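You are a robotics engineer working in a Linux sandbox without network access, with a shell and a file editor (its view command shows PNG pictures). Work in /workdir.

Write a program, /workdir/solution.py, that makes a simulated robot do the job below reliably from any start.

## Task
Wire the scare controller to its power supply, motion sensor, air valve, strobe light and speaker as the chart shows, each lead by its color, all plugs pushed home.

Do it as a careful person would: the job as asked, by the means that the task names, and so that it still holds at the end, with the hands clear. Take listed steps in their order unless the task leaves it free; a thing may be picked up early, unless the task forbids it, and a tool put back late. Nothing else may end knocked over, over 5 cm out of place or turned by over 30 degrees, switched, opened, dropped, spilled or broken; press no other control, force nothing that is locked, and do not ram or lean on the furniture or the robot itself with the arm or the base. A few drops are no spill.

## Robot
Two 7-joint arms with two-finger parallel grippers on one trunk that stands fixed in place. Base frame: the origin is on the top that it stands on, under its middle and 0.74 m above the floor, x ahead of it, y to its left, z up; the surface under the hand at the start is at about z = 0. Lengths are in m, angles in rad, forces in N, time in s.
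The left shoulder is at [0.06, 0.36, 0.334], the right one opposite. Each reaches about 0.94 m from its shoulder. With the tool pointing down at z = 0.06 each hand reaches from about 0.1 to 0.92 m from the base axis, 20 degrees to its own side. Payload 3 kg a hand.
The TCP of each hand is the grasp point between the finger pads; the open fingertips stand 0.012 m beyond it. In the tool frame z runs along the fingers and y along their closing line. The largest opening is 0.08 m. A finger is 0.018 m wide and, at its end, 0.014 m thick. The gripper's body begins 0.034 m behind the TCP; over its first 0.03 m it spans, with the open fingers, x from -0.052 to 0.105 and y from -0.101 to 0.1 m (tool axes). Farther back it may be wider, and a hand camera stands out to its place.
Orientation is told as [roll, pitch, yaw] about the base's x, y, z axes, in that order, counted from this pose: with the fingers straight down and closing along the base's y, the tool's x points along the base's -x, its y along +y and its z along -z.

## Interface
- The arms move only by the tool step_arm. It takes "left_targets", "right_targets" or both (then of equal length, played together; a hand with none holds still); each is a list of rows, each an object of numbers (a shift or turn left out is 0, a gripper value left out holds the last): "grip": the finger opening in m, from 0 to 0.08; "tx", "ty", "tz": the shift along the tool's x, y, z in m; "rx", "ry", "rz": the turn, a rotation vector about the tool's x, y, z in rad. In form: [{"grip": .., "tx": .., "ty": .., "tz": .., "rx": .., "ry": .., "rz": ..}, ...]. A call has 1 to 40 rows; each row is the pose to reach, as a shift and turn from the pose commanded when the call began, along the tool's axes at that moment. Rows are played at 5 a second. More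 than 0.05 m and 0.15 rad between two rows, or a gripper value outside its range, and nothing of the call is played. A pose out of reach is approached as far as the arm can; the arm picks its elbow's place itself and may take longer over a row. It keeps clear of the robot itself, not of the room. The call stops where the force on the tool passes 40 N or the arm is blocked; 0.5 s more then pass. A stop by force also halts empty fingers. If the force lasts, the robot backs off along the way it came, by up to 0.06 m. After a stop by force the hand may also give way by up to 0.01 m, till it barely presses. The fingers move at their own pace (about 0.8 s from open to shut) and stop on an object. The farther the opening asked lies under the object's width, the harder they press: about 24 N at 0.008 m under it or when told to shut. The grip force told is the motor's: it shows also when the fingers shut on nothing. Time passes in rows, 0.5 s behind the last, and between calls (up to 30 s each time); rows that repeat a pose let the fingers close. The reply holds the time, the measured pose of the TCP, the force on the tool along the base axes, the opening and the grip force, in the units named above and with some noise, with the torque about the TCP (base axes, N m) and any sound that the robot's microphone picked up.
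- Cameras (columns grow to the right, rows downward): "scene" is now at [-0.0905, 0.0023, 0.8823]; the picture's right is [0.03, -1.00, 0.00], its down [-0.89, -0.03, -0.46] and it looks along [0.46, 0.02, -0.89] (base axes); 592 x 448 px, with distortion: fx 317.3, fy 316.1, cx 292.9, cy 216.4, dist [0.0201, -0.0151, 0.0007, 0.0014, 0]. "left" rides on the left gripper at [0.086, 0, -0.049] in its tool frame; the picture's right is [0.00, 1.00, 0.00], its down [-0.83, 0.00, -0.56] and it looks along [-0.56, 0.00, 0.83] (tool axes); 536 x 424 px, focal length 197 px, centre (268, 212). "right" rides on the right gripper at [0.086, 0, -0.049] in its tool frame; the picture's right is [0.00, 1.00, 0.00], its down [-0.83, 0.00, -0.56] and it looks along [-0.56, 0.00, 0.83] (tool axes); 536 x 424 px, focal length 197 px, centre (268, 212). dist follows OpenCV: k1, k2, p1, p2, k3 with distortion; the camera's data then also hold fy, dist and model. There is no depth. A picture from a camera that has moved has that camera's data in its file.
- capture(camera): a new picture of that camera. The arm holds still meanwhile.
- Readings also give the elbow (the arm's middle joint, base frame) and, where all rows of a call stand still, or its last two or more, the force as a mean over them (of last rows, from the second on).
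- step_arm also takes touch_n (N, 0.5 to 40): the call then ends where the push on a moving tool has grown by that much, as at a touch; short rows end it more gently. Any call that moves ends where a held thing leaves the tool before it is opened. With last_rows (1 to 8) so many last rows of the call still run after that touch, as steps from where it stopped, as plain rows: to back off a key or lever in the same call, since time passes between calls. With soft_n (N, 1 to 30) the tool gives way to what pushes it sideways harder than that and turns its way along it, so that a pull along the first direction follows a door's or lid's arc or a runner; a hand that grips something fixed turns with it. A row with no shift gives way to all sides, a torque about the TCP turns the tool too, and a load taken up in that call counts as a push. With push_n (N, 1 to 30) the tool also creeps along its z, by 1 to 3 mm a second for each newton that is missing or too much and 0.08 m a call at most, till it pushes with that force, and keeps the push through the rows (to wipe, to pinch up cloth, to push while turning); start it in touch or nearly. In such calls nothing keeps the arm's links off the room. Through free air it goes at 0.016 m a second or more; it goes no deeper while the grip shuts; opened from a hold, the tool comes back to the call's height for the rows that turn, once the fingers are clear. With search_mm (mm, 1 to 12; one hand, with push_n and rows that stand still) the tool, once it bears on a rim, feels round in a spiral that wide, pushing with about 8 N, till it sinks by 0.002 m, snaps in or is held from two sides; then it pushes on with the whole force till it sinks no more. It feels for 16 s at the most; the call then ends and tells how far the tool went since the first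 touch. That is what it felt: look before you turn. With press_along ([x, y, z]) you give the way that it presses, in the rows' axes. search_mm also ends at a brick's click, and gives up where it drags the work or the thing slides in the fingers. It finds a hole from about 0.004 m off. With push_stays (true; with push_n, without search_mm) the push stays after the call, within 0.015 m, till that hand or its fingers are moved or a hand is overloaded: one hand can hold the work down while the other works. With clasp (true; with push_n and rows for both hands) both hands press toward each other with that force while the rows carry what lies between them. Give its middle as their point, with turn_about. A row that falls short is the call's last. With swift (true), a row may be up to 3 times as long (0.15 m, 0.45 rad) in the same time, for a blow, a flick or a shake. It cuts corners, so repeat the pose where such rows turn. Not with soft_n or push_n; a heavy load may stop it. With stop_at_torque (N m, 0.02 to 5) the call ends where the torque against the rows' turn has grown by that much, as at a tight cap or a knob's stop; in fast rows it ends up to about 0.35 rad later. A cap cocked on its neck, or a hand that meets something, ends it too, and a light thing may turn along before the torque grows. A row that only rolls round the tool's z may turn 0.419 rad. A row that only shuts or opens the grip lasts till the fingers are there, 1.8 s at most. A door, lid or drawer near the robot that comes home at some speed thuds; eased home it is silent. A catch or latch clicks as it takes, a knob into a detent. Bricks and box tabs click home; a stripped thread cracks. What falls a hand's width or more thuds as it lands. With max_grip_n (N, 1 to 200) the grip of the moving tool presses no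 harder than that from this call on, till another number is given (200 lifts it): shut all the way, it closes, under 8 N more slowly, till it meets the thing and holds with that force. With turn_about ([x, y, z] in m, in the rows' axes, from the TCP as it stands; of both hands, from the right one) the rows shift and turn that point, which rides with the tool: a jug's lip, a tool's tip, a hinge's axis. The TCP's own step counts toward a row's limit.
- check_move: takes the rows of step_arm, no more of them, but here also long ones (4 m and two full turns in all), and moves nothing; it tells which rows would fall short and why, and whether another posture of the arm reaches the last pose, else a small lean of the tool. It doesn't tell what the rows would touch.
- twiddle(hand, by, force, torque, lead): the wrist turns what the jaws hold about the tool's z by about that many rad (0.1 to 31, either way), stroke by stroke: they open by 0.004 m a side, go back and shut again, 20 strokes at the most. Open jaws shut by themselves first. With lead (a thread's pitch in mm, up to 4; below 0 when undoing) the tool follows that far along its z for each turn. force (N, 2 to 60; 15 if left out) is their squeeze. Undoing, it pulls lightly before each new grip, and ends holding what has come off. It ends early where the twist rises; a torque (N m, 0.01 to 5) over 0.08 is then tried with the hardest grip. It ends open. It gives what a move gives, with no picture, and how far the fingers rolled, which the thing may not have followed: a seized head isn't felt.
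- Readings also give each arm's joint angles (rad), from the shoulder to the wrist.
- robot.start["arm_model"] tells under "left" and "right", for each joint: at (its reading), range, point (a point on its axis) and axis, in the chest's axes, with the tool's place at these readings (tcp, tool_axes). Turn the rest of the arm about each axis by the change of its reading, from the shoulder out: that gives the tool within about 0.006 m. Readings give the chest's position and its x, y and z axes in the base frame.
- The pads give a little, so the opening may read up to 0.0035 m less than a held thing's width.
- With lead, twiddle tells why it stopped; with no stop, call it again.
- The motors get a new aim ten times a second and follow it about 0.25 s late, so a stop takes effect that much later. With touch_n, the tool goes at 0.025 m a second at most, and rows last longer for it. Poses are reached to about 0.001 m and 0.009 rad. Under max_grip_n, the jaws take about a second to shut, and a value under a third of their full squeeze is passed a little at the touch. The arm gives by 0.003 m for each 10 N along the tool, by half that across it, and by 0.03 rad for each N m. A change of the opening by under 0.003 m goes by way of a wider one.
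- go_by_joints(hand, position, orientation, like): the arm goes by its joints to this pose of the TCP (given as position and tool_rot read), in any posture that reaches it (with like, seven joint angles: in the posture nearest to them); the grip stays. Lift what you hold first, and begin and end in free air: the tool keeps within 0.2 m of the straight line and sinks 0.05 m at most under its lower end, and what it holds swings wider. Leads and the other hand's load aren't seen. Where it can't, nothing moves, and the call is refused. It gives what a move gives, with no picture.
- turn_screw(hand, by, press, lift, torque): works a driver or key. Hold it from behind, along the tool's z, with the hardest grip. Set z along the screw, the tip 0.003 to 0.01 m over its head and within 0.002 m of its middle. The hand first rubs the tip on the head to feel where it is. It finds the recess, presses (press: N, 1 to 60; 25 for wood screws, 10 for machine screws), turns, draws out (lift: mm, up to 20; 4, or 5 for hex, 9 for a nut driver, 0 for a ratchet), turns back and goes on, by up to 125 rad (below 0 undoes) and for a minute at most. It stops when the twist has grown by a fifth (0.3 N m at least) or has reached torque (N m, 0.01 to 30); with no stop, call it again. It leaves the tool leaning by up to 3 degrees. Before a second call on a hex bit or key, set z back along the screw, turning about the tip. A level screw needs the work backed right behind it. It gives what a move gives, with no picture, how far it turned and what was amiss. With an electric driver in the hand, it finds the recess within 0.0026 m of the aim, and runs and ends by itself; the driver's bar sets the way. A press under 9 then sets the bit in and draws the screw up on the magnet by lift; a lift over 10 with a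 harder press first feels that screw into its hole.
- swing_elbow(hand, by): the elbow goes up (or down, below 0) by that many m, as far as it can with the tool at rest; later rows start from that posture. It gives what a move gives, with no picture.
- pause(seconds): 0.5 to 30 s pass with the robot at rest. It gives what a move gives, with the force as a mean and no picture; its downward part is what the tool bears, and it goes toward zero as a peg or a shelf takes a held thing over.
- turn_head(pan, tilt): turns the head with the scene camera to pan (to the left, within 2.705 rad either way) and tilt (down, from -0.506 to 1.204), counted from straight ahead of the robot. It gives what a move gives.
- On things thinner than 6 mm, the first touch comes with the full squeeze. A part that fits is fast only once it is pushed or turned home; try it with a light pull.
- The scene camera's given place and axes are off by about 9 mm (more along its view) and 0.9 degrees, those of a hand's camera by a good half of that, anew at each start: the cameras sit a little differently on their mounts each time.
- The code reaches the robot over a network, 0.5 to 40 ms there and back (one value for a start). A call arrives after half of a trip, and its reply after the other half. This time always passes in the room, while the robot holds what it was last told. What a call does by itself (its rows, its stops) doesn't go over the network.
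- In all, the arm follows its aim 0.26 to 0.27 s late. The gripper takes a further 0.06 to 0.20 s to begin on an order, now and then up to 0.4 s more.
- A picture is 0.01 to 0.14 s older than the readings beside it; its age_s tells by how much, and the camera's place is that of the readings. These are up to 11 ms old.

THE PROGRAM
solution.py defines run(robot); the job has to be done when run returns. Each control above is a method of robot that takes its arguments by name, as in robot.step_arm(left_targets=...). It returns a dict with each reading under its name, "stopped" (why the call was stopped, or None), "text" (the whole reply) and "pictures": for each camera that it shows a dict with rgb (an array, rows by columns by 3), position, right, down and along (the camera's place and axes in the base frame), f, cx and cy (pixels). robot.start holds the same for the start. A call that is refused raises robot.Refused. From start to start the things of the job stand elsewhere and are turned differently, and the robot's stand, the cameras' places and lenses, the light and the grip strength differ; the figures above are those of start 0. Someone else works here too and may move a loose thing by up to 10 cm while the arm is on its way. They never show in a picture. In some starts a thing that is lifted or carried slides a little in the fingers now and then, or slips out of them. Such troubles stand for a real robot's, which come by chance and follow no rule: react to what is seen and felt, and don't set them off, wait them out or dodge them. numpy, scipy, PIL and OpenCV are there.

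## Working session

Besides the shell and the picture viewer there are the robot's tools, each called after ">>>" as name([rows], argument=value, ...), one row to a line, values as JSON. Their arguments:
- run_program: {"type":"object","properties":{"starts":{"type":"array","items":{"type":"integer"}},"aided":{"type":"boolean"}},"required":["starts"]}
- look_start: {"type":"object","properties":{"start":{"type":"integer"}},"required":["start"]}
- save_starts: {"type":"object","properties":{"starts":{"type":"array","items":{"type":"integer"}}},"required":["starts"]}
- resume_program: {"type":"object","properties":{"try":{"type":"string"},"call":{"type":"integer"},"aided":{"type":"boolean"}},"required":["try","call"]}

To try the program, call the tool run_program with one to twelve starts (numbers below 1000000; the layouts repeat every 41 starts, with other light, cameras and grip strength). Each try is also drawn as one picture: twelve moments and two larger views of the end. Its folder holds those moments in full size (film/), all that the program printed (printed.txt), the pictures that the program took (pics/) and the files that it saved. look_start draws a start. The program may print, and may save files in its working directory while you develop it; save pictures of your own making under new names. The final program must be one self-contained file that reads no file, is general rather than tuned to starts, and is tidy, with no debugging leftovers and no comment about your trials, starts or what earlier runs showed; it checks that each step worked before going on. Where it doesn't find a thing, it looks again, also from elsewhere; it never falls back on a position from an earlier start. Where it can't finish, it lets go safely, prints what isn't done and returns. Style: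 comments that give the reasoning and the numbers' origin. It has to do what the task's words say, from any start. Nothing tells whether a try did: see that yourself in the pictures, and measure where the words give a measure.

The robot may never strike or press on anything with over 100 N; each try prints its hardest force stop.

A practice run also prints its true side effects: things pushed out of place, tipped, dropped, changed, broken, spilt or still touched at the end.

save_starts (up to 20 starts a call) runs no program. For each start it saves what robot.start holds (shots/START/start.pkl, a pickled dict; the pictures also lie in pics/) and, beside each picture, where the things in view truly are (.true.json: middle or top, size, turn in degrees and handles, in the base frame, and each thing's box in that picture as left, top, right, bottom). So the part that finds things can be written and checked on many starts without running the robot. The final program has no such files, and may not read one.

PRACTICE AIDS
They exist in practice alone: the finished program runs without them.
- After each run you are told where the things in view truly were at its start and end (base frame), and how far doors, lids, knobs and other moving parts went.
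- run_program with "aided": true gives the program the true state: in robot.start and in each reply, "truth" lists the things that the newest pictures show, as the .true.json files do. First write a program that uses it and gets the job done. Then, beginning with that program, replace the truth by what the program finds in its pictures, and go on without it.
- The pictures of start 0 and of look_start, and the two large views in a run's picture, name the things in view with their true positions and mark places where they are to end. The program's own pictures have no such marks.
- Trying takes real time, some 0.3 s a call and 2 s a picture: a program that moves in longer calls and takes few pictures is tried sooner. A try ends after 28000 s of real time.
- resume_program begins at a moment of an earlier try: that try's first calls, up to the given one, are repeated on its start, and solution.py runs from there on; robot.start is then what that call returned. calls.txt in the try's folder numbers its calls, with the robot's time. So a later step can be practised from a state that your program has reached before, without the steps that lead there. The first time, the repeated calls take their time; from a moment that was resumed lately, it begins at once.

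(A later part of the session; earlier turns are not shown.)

>>> run_program(starts=[205,206,207,208,209,210,211,212,213,214,215,216])

```text
start 205: the program ran to its end; ended at 1144 s after 584 calls; force stops 1, the hardest at 40 N; side effects: none; picture: runs/032_start205/film.png
truly, at the start (base frame, m): yellow lead middle [0.351, 0.044, 0.003]; yellow plug middle [0.368, 0.283, 0.007], turned 176.0 degrees; yellow plug middle [0.334, -0.195, 0.007], turned -3.0 degrees; black lead middle [0.275, -0.066, 0.004]; black plug middle [0.232, 0.166, 0.007], turned -173.0 degrees; black plug middle [0.342, -0.293, 0.007], turned 15.0 degrees; green lead middle [0.225, 0.061, 0.003]; green plug middle [0.262, 0.333, 0.007], turned -8.0 degrees; green plug middle [0.186, -0.211, 0.007], turned 172.0 degrees; blue lead middle [0.393, -0.106, 0.003]; blue plug middle [0.419, 0.128, 0.007], turned -15.0 degrees; blue plug middle [0.402, -0.343, 0.007], turned 6.0 degrees; red lead middle [0.284, -0.103, 0.003]; red plug middle [0.284, 0.133, 0.007], turned 2.0 degrees; red plug middle [0.285, -0.339, 0.007], turned 0.0 degrees; wiring chart middle [0.675, -0.006, 0.133], turned -89.0 degrees
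truly, at the end (base frame, m): yellow lead middle [0.377, 0.109, 0.025]; yellow plug middle [0.438, 0.215, 0.042], turned -76.0 degrees; yellow plug middle [0.438, 0.133, 0.042], turned 169.0 degrees; black lead middle [0.33, 0.175, 0.019]; black plug middle [0.436, 0.315, 0.042], turned 129.0 degrees; black plug middle [0.436, 0.089, 0.042], turned 175.0 degrees; green lead middle [0.328, -0.144, 0.022]; green plug middle [0.438, 0.045, 0.042], turned -70.0 degrees; green plug middle [0.438, -0.325, 0.042], turned -129.0 degrees; blue lead middle [0.331, -0.081, 0.018]; blue plug middle [0.436, 0.001, 0.042], turned 79.0 degrees; blue plug middle [0.436, -0.218, 0.042], turned -60.0 degrees; red lead middle [0.314, -0.099, 0.019]; red plug middle [0.436, -0.043, 0.042], turned -77.0 degrees; red plug middle [0.436, -0.125, 0.042], turned 124.0 degrees
Once more for the blue lead: the arm can't make that move
Once more for the red lead: it snagged on something
All ten plugs sit where the chart shows them, and each was pressed home.

start 206: the program ran to its end; ended at 1069 s after 556 calls; force stops 0; side effects: none; picture: runs/032_start206/film.png
truly, at the start (base frame, m): yellow lead middle [0.345, 0.088, 0.004]; yellow plug middle [0.327, 0.326, 0.007], turned 3.0 degrees; yellow plug middle [0.365, -0.151, 0.007], turned -180.0 degrees; black lead middle [0.225, -0.068, 0.004]; black plug middle [0.351, 0.12, 0.007], turned -47.0 degrees; black plug middle [0.18, -0.296, 0.007], turned 174.0 degrees; green lead middle [0.228, 0.125, 0.003]; green plug middle [0.267, -0.147, 0.007], turned -172.0 degrees; blue lead middle [0.381, -0.111, 0.003]; blue plug middle [0.395, 0.126, 0.007], turned 176.0 degrees; blue plug middle [0.366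, -0.348, 0.007], turned -3.0 degrees; red lead middle [0.345, -0.029, 0.003]; red plug middle [0.372, 0.207, 0.007], turned 0.0 degrees; red plug middle [0.318, -0.264, 0.007], turned -7.0 degrees; wiring chart middle [0.677, 0.109, 0.133], turned -94.0 degrees; short spider leg middle [0.443, 0.457, 0.055], turned 0.0 degrees
truly, at the end (base frame, m): yellow lead middle [0.371, 0.105, 0.023]; yellow plug middle [0.438, 0.215, 0.042], turned -87.0 degrees; yellow plug middle [0.438, 0.133, 0.042], turned -91.0 degrees; black lead middle [0.326, 0.186, 0.017]; black plug middle [0.436, 0.315, 0.042], turned -88.0 degrees; black plug middle [0.436, 0.089, 0.042], turned -111.0 degrees; green lead middle [0.329, -0.14, 0.018]; green plug middle [0.438, 0.045, 0.042], turned 36.0 degrees; green plug middle [0.438, -0.325, 0.042], turned 98.0 degrees; blue lead middle [0.325, -0.093, 0.017]; blue plug middle [0.436, 0.001, 0.042], turned 68.0 degrees; blue plug middle [0.436, -0.218, 0.042], turned 95.0 degrees; red lead middle [0.384, -0.012, 0.026]; red plug middle [0.436, -0.043, 0.042], turned 98.0 degrees; red plug middle [0.436, -0.125, 0.042], turned -94.0 degrees
All ten plugs sit where the chart shows them, and each was pressed home.

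start 207: the program ran to its end; ended at 1016 s after 527 calls; force stops 1, the hardest at 40 N; side effects: none; picture: runs/032_start207/film.png
truly, at the start (base frame, m): yellow lead middle [0.343, 0.059, 0.003]; yellow plug middle [0.327, 0.297, 0.007], turned 12.0 degrees; yellow plug middle [0.352, -0.181, 0.007], turned 4.0 degrees; black lead middle [0.27, -0.158, 0.003]; black plug middle [0.212, 0.073, 0.007], turned -155.0 degrees; black plug middle [0.326, -0.389, 0.007], turned -166.0 degrees; green lead middle [0.231, 0.004, 0.003]; green plug middle [0.197, 0.276, 0.007], turned 7.0 degrees; green plug middle [0.263, -0.269, 0.007], turned -173.0 degrees; blue lead middle [0.386, -0.035, 0.003]; blue plug middle [0.39, 0.202, 0.007], turned 179.0 degrees; blue plug middle [0.382, -0.273, 0.007], turned -1.0 degrees; red lead middle [0.315, -0.011, 0.003]; red plug middle [0.31, 0.226, 0.007], turned -175.0 degrees; red plug middle [0.309, -0.249, 0.007], turned -1.0 degrees; wiring chart middle [0.667, -0.064, 0.133], turned -89.0 degrees
truly, at the end (base frame, m): yellow lead middle [0.34, 0.116, 0.02]; yellow plug middle [0.438, 0.215, 0.042], turned 59.0 degrees; yellow plug middle [0.438, 0.133, 0.042], turned -139.0 degrees; black lead middle [0.353, 0.153, 0.026]; black plug middle [0.436, 0.315, 0.042], turned -70.0 degrees; black plug middle [0.436, 0.089, 0.042], turned 168.0 degrees; green lead middle [0.329, -0.141, 0.02]; green plug middle [0.438, 0.045, 0.042], turned -39.0 degrees; green plug middle [0.438, -0.325, 0.042], turned -135.0 degrees; blue lead middle [0.328, -0.084, 0.016]; blue plug middle [0.436, 0.001, 0.042], turned -35.0 degrees; blue plug middle [0.436, -0.218, 0.042], turned -98.0 degrees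; red lead middle [0.336, -0.054, 0.019]; red plug middle [0.436, -0.043, 0.042], turned 57.0 degrees; red plug middle [0.436, -0.125, 0.042], turned 135.0 degrees
All ten plugs sit where the chart shows them, and each was pressed home.

start 208: the program ran to its end; ended at 1002 s after 524 calls; force stops 0; side effects: none; picture: runs/032_start208/film.png
truly, at the start (base frame, m): yellow lead middle [0.383, 0.044, 0.004]; yellow plug middle [0.332, 0.278, 0.007], turned 11.0 degrees; yellow plug middle [0.43, -0.19, 0.007], turned -176.0 degrees; black lead middle [0.248, 0.013, 0.003]; black plug middle [0.288, 0.247, 0.008], turned -136.0 degrees; black plug middle [0.209, -0.221, 0.007], turned -9.0 degrees; green lead middle [0.276, 0.046, 0.004]; green plug middle [0.268, 0.32, 0.007], turned -178.0 degrees; green plug middle [0.289, -0.227, 0.007], turned 1.0 degrees; blue lead middle [0.388, -0.094, 0.003]; blue plug middle [0.421, 0.141, 0.007], turned 175.0 degrees; blue plug middle [0.355, -0.328, 0.007], turned -9.0 degrees; red lead middle [0.27, -0.079, 0.003]; red plug middle [0.293, 0.155, 0.007], turned -178.0 degrees; red plug middle [0.251, -0.314, 0.007], turned -5.0 degrees; wiring chart middle [0.678, 0.016, 0.133], turned -92.0 degrees
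truly, at the end (base frame, m): yellow lead middle [0.37, 0.104, 0.017]; yellow plug middle [0.438, 0.215, 0.042], turned 87.0 degrees; yellow plug middle [0.438, 0.133, 0.042], turned 91.0 degrees; black lead middle [0.321, 0.198, 0.019]; black plug middle [0.436, 0.315, 0.042], turned -82.0 degrees; black plug middle [0.436, 0.089, 0.042], turned 148.0 degrees; green lead middle [0.329, -0.139, 0.015]; green plug middle [0.438, 0.045, 0.042], turned -21.0 degrees; green plug middle [0.438, -0.325, 0.042], turned -144.0 degrees; blue lead middle [0.366, -0.076, 0.016]; blue plug middle [0.436, 0.001, 0.042], turned -92.0 degrees; blue plug middle [0.436, -0.218, 0.042], turned 91.0 degrees; red lead middle [0.311, -0.093, 0.02]; red plug middle [0.436, -0.043, 0.042], turned 67.0 degrees; red plug middle [0.436, -0.125, 0.042], turned -108.0 degrees
All ten plugs sit where the chart shows them, and each was pressed home.

start 209: the program ran to its end; ended at 1251 s after 640 calls; force stops 0; side effects: none; picture: runs/032_start209/film.png
truly, at the start (base frame, m): yellow lead middle [0.352, 0.103, 0.003]; yellow plug middle [0.354, 0.343, 0.007], turned -5.0 degrees; yellow plug middle [0.361, -0.137, 0.007], turned 6.0 degrees; black lead middle [0.287, -0.07, 0.004]; black plug middle [0.231, 0.161, 0.007], turned 6.0 degrees; black plug middle [0.347, -0.299, 0.007], turned -170.0 degrees; green lead middle [0.297, 0.161, 0.003]; green plug middle [0.346, 0.431, 0.007], turned -18.0 degrees; green plug middle [0.25, -0.107, 0.007], turned 179.0 degrees; blue lead middle [0.412, -0.059, 0.003]; blue plug middle [0.392, 0.178, 0.007], turned -176.0 degrees; blue plug middle [0.43, -0.296, 0.007], turned 5.0 degrees; red lead middle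 [0.304, 0.017, 0.005]; red plug middle [0.296, 0.254, 0.008], turned -63.0 degrees; red plug middle [0.296, -0.22, 0.007], turned -179.0 degrees; wiring chart middle [0.68, 0.055, 0.133], turned -91.0 degrees
truly, at the end (base frame, m): yellow lead middle [0.338, 0.169, 0.017]; yellow plug middle [0.438, 0.265, 0.042], turned 84.0 degrees; yellow plug middle [0.438, 0.183, 0.042], turned -99.0 degrees; black lead middle [0.342, 0.214, 0.019]; black plug middle [0.436, 0.365, 0.042], turned -23.0 degrees; black plug middle [0.436, 0.139, 0.042], turned 93.0 degrees; green lead middle [0.348, -0.062, 0.022]; green plug middle [0.438, 0.095, 0.042], turned 117.0 degrees; green plug middle [0.438, -0.275, 0.042], turned 91.0 degrees; blue lead middle [0.323, -0.07, 0.016]; blue plug middle [0.436, 0.051, 0.041], turned 2.0 degrees; blue plug middle [0.436, -0.168, 0.042], turned 174.0 degrees; red lead middle [0.322, -0.064, 0.017]; red plug middle [0.436, 0.007, 0.042], turned -86.0 degrees; red plug middle [0.436, -0.075, 0.042], turned -90.0 degrees
Once more for the green lead: a finger landed on something
All ten plugs sit where the chart shows them, and each was pressed home.

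start 210: the program ran to its end; ended at 1072 s after 566 calls; force stops 0; side effects: none; picture: runs/032_start210/film.png
truly, at the start (base frame, m): yellow lead middle [0.431, 0.147, 0.003]; yellow plug middle [0.431, 0.387, 0.007], turned 0.0 degrees; yellow plug middle [0.431, -0.093, 0.007], turned 179.0 degrees; black lead middle [0.196, -0.094, 0.003]; black plug middle [0.154, 0.14, 0.007], turned 10.0 degrees; black plug middle [0.236, -0.328, 0.007], turned -170.0 degrees; green lead middle [0.304, 0.052, 0.003]; green plug middle [0.33, 0.326, 0.007], turned -6.0 degrees; green plug middle [0.275, -0.221, 0.007], turned 174.0 degrees; blue lead middle [0.378, -0.15, 0.003]; blue plug middle [0.396, 0.087, 0.007], turned 175.0 degrees; blue plug middle [0.353, -0.386, 0.007], turned -9.0 degrees; red lead middle [0.415, -0.001, 0.003]; red plug middle [0.409, 0.237, 0.007], turned 0.0 degrees; red plug middle [0.419, -0.238, 0.007], turned 0.0 degrees; wiring chart middle [0.685, 0.033, 0.133], turned -91.0 degrees
truly, at the end (base frame, m): yellow lead middle [0.316, 0.157, 0.014]; yellow plug middle [0.438, 0.215, 0.042], turned -18.0 degrees; yellow plug middle [0.438, 0.133, 0.042], turned 109.0 degrees; black lead middle [0.321, 0.201, 0.021]; black plug middle [0.436, 0.315, 0.042], turned -174.0 degrees; black plug middle [0.436, 0.089, 0.042], turned -22.0 degrees; green lead middle [0.329, -0.14, 0.02]; green plug middle [0.438, 0.045, 0.042], turned -1.0 degrees; green plug middle [0.438, -0.325, 0.042], turned -95.0 degrees; blue lead middle [0.321, -0.105, 0.019]; blue plug middle [0.436, 0.001, 0.042], turned 31.0 degrees; blue plug middle [0.436, -0.218, 0.042], turned 93.0 degrees; red lead middle [0.312, -0.092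, 0.017]; red plug middle [0.436, -0.043, 0.042], turned -95.0 degrees; red plug middle [0.436, -0.125, 0.042], turned 106.0 degrees
Once more for the blue lead: a finger landed on something
All ten plugs sit where the chart shows them, and each was pressed home.

start 211: the program ran to its end; ended at 1390 s after 706 calls; force stops 0; side effects: none; picture: runs/032_start211/film.png
truly, at the start (base frame, m): yellow lead middle [0.394, 0.039, 0.003]; yellow plug middle [0.428, 0.276, 0.007], turned 176.0 degrees; yellow plug middle [0.364, -0.199, 0.007], turned -3.0 degrees; black lead middle [0.208, -0.009, 0.003]; black plug middle [0.184, 0.227, 0.007], turned 6.0 degrees; black plug middle [0.23, -0.246, 0.007], turned -175.0 degrees; green lead middle [0.303, 0.112, 0.003]; green plug middle [0.342, 0.385, 0.007], turned -8.0 degrees; green plug middle [0.262, -0.16, 0.007], turned 171.0 degrees; blue lead middle [0.391, -0.036, 0.004]; blue plug middle [0.395, 0.201, 0.007], turned -2.0 degrees; blue plug middle [0.382, -0.273, 0.007], turned 178.0 degrees; red lead middle [0.346, -0.162, 0.003]; red plug middle [0.311, 0.073, 0.007], turned 9.0 degrees; red plug middle [0.38, -0.398, 0.007], turned 9.0 degrees; short spider leg middle [0.443, 0.457, 0.055], turned 0.0 degrees
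truly, at the end (base frame, m): yellow lead middle [0.353, 0.106, 0.022]; yellow plug middle [0.438, 0.215, 0.042], turned -77.0 degrees; yellow plug middle [0.438, 0.133, 0.042], turned 94.0 degrees; black lead middle [0.321, 0.201, 0.019]; black plug middle [0.436, 0.315, 0.042], turned -67.0 degrees; black plug middle [0.436, 0.089, 0.042], turned -163.0 degrees; green lead middle [0.34, -0.154, 0.032]; green plug middle [0.438, 0.045, 0.042], turned -114.0 degrees; green plug middle [0.438, -0.325, 0.042], turned -90.0 degrees; blue lead middle [0.33, -0.079, 0.018]; blue plug middle [0.436, 0.001, 0.042], turned -40.0 degrees; blue plug middle [0.436, -0.218, 0.042], turned -123.0 degrees; red lead middle [0.316, -0.106, 0.019]; red plug middle [0.436, -0.043, 0.042], turned -90.0 degrees; red plug middle [0.436, -0.125, 0.042], turned 104.0 degrees
Once more for the yellow lead: it snagged on something
Once more for the red lead: it snagged on something
Once more for the green lead: it snagged on something
All ten plugs sit where the chart shows them, and each was pressed home.

start 212: the program ran to its end; ended at 1067 s after 562 calls; force stops 0; side effects: none; picture: runs/032_start212/film.png
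truly, at the start (base frame, m): yellow lead middle [0.372, 0.002, 0.003]; yellow plug middle [0.393, 0.241, 0.007], turned 174.0 degrees; yellow plug middle [0.349, -0.237, 0.007], turned -5.0 degrees; black lead middle [0.241, -0.093, 0.003]; black plug middle [0.23, 0.145, 0.007], turned 3.0 degrees; black plug middle [0.251, -0.33, 0.007], turned -178.0 degrees; green lead middle [0.28, 0.077, 0.003]; green plug middle [0.296, 0.351, 0.007], turned -3.0 degrees; green plug middle [0.263, -0.197, 0.007], turned 176.0 degrees; blue lead middle [0.382, -0.117, 0.003]; blue plug middle [0.397, 0.12, 0.007], turned 176.0 degrees; blue plug middle [0.366, -0.355, 0.007], turned -4.0 degrees; red lead middle [0.296, -0.133, 0.003]; red plug middle [0.301, 0.104, 0.007], turned -6.0 degrees; red plug middle [0.304, -0.371, 0.007], turned 3.0 degrees; wiring chart middle [0.677, 0.048, 0.133], turned -89.0 degrees
truly, at the end (base frame, m): yellow lead middle [0.314, 0.157, 0.019]; yellow plug middle [0.438, 0.215, 0.042], turned 94.0 degrees; yellow plug middle [0.438, 0.133, 0.042], turned -138.0 degrees; black lead middle [0.321, 0.201, 0.021]; black plug middle [0.436, 0.315, 0.042], turned -87.0 degrees; black plug middle [0.436, 0.089, 0.042], turned 159.0 degrees; green lead middle [0.327, -0.142, 0.026]; green plug middle [0.438, 0.045, 0.042], turned -85.0 degrees; green plug middle [0.438, -0.325, 0.042], turned -101.0 degrees; blue lead middle [0.322, -0.117, 0.018]; blue plug middle [0.436, 0.001, 0.042], turned -73.0 degrees; blue plug middle [0.436, -0.218, 0.042], turned 91.0 degrees; red lead middle [0.317, -0.11, 0.024]; red plug middle [0.436, -0.043, 0.042], turned -90.0 degrees; red plug middle [0.436, -0.125, 0.042], turned -79.0 degrees
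All ten plugs sit where the chart shows them, and each was pressed home.

start 213: the program ran to its end; ended at 973 s after 510 calls; force stops 0; side effects: none; picture: runs/032_start213/film.png
truly, at the start (base frame, m): yellow lead middle [0.376, 0.028, 0.003]; yellow plug middle [0.408, 0.266, 0.007], turned 172.0 degrees; yellow plug middle [0.344, -0.21, 0.007], turned -8.0 degrees; black lead middle [0.223, -0.112, 0.003]; black plug middle [0.186, 0.123, 0.007], turned 9.0 degrees; black plug middle [0.258, -0.347, 0.007], turned -172.0 degrees; green lead middle [0.275, 0.034, 0.003]; green plug middle [0.3, 0.304, 0.007], turned -179.0 degrees; green plug middle [0.273, -0.232, 0.007], turned -159.0 degrees; blue lead middle [0.378, -0.063, 0.003]; blue plug middle [0.414, 0.171, 0.007], turned 171.0 degrees; blue plug middle [0.341, -0.298, 0.007], turned -9.0 degrees; red lead middle [0.302, -0.082, 0.003]; red plug middle [0.283, 0.153, 0.008], turned -104.0 degrees; red plug middle [0.298, -0.319, 0.007], turned -179.0 degrees; wiring chart middle [0.682, -0.037, 0.133], turned -91.0 degrees
truly, at the end (base frame, m): yellow lead middle [0.314, 0.157, 0.019]; yellow plug middle [0.438, 0.215, 0.042], turned 56.0 degrees; yellow plug middle [0.438, 0.133, 0.042], turned -99.0 degrees; black lead middle [0.321, 0.201, 0.021]; black plug middle [0.436, 0.315, 0.042], turned -98.0 degrees; black plug middle [0.436, 0.089, 0.042], turned -73.0 degrees; green lead middle [0.327, -0.141, 0.024]; green plug middle [0.438, 0.045, 0.042], turned 14.0 degrees; green plug middle [0.438, -0.325, 0.042], turned 90.0 degrees; blue lead middle [0.32, -0.107, 0.019]; blue plug middle [0.436, 0.001, 0.042], turned -90.0 degrees; blue plug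 middle [0.436, -0.218, 0.042], turned -96.0 degrees; red lead middle [0.319, -0.111, 0.023]; red plug middle [0.436, -0.043, 0.042], turned -89.0 degrees; red plug middle [0.436, -0.125, 0.042], turned -112.0 degrees
All ten plugs sit where the chart shows them, and each was pressed home.

start 214: the program ran to its end; ended at 1066 s after 556 calls; force stops 0; side effects: none; picture: runs/032_start214/film.png
truly, at the start (base frame, m): yellow lead middle [0.325, -0.048, 0.004]; yellow plug middle [0.324, 0.191, 0.007], turned -2.0 degrees; yellow plug middle [0.318, -0.287, 0.007], turned 173.0 degrees; black lead middle [0.228, -0.108, 0.003]; black plug middle [0.24, 0.13, 0.007], turned -3.0 degrees; black plug middle [0.215, -0.345, 0.007], turned 177.0 degrees; green lead middle [0.302, 0.01, 0.003]; green plug middle [0.312, 0.284, 0.007], turned -2.0 degrees; green plug middle [0.289, -0.265, 0.007], turned 178.0 degrees; blue lead middle [0.385, -0.054, 0.003]; blue plug middle [0.412, 0.182, 0.007], turned 173.0 degrees; blue plug middle [0.357, -0.29, 0.007], turned -6.0 degrees; red lead middle [0.331, -0.154, 0.004]; red plug middle [0.29, 0.08, 0.007], turned -1.0 degrees; red plug middle [0.356, -0.39, 0.007], turned 7.0 degrees; wiring chart middle [0.671, -0.09, 0.133], turned -92.0 degrees
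truly, at the end (base frame, m): yellow lead middle [0.365, 0.06, 0.023]; yellow plug middle [0.438, 0.165, 0.042], turned -20.0 degrees; yellow plug middle [0.438, 0.083, 0.042], turned -88.0 degrees; black lead middle [0.322, 0.148, 0.017]; black plug middle [0.436, 0.266, 0.042], turned -15.0 degrees; black plug middle [0.436, 0.039, 0.042], turned -98.0 degrees; green lead middle [0.33, -0.189, 0.02]; green plug middle [0.438, -0.005, 0.042], turned -99.0 degrees; green plug middle [0.438, -0.375, 0.042], turned 104.0 degrees; blue lead middle [0.335, -0.127, 0.018]; blue plug middle [0.436, -0.049, 0.042], turned -84.0 degrees; blue plug middle [0.436, -0.268, 0.042], turned -114.0 degrees; red lead middle [0.352, -0.105, 0.02]; red plug middle [0.436, -0.093, 0.042], turned -92.0 degrees; red plug middle [0.436, -0.175, 0.042], turned -86.0 degrees
All ten plugs sit where the chart shows them, and each was pressed home.

start 215: the program ran to its end; ended at 1059 s after 547 calls; force stops 0; side effects: none; picture: runs/032_start215/film.png
truly, at the start (base frame, m): yellow lead middle [0.355, 0.191, 0.003]; yellow plug middle [0.346, 0.431, 0.007], turned -178.0 degrees; yellow plug middle [0.364, -0.049, 0.007], turned 2.0 degrees; black lead middle [0.251, 0.08, 0.003]; black plug middle [0.299, 0.309, 0.007], turned -21.0 degrees; black plug middle [0.221, -0.151, 0.007], turned -173.0 degrees; green lead middle [0.305, 0.148, 0.003]; green plug middle [0.265, 0.42, 0.007], turned 8.0 degrees; green plug middle [0.342, -0.125, 0.007], turned -172.0 degrees; blue lead middle [0.393, -0.039, 0.003]; blue plug middle [0.401, 0.199, 0.007], turned 178.0 degrees; blue plug middle [0.384, -0.276, 0.007], turned -2.0 degrees; red lead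 middle [0.269, -0.018, 0.004]; red plug middle [0.232, 0.217, 0.007], turned 6.0 degrees; red plug middle [0.299, -0.253, 0.007], turned -172.0 degrees; wiring chart middle [0.676, 0.039, 0.133], turned -91.0 degrees
truly, at the end (base frame, m): yellow lead middle [0.337, 0.173, 0.016]; yellow plug middle [0.438, 0.265, 0.042], turned -57.0 degrees; yellow plug middle [0.438, 0.183, 0.042], turned 132.0 degrees; black lead middle [0.35, 0.206, 0.024]; black plug middle [0.436, 0.365, 0.042], turned -90.0 degrees; black plug middle [0.436, 0.139, 0.042], turned -90.0 degrees; green lead middle [0.349, -0.064, 0.021]; green plug middle [0.438, 0.095, 0.042], turned -89.0 degrees; green plug middle [0.438, -0.275, 0.042], turned 90.0 degrees; blue lead middle [0.348, -0.013, 0.019]; blue plug middle [0.436, 0.051, 0.042], turned -49.0 degrees; blue plug middle [0.436, -0.168, 0.042], turned 143.0 degrees; red lead middle [0.311, -0.04, 0.019]; red plug middle [0.436, 0.007, 0.042], turned -70.0 degrees; red plug middle [0.436, -0.075, 0.042], turned 120.0 degrees
All ten plugs sit where the chart shows them, and each was pressed home.

start 216: the program ran to its end; ended at 1202 s after 628 calls; force stops 0; side effects: none; picture: runs/032_start216/film.png
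truly, at the start (base frame, m): yellow lead middle [0.332, 0.08, 0.003]; yellow plug middle [0.299, 0.318, 0.007], turned -173.0 degrees; yellow plug middle [0.364, -0.158, 0.007], turned 8.0 degrees; black lead middle [0.255, -0.169, 0.004]; black plug middle [0.155, 0.043, 0.007], turned 36.0 degrees; black plug middle [0.314, -0.398, 0.007], turned -168.0 degrees; green lead middle [0.223, 0.077, 0.003]; green plug middle [0.192, 0.35, 0.007], turned 6.0 degrees; green plug middle [0.252, -0.196, 0.007], turned -171.0 degrees; blue lead middle [0.383, -0.044, 0.003]; blue plug middle [0.387, 0.194, 0.007], turned 179.0 degrees; blue plug middle [0.377, -0.281, 0.007], turned -1.0 degrees; red lead middle [0.401, -0.194, 0.003]; red plug middle [0.418, 0.043, 0.007], turned -4.0 degrees; red plug middle [0.383, -0.431, 0.007], turned -4.0 degrees; wiring chart middle [0.683, -0.054, 0.133], turned -90.0 degrees
truly, at the end (base frame, m): yellow lead middle [0.315, 0.193, 0.017]; yellow plug middle [0.438, 0.215, 0.042], turned 29.0 degrees; yellow plug middle [0.438, 0.133, 0.042], turned -173.0 degrees; black lead middle [0.325, 0.202, 0.019]; black plug middle [0.435, 0.316, 0.041], turned 87.0 degrees; black plug middle [0.436, 0.089, 0.042], turned -93.0 degrees; green lead middle [0.329, -0.141, 0.02]; green plug middle [0.438, 0.045, 0.042], turned 63.0 degrees; green plug middle [0.438, -0.325, 0.042], turned -124.0 degrees; blue lead middle [0.328, -0.089, 0.016]; blue plug middle [0.436, 0.001, 0.042], turned -72.0 degrees; blue plug middle [0.435, -0.219, 0.041], turned -171.0 degrees; red lead middle [0.312, -0.079, 0.018]; red plug middle [0.436, -0.043, 0.042], turned 56.0 degrees; red plug middle [0.436, -0.125, 0.042], turned -98.0 degrees
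Once more for the yellow lead: it snagged on something
All ten plugs sit where the chart shows them, and each was pressed home.
```

```bash
cd /workdir && wc -l solution.py && grep -n -i -E "truth|dbg|open\(|pickle" solution.py | head; md5sum solution.py; ls runs | tail -15
```

```text
1851 solution.py
7a85557478ed5bd53520e6434048eb34  solution.py
031_start157
031_start74
031_start92
032_start205
032_start206
032_start207
032_start208
032_start209
032_start210
032_start211
032_start212
032_start213
032_start214
032_start215
032_start216
```

```bash
cd /workdir && ls runs/032_start216 && cat runs/032_start216/printed.txt | head -60; ls runs/032_start216/film | head -20
```

```text
calls.txt
film
film.png
pics
printed.txt
solution.py
Once more for the yellow lead: it snagged on something
All ten plugs sit where the chart shows them, and each was pressed home.
00_0s.png
01_36s.png
02_87s.png
03_137s.png
04_202s.png
05_287s.png
06_358s.png
07_502s.png
08_705s.png
09_893s.png
10_1048s.png
11_1202s.png
```

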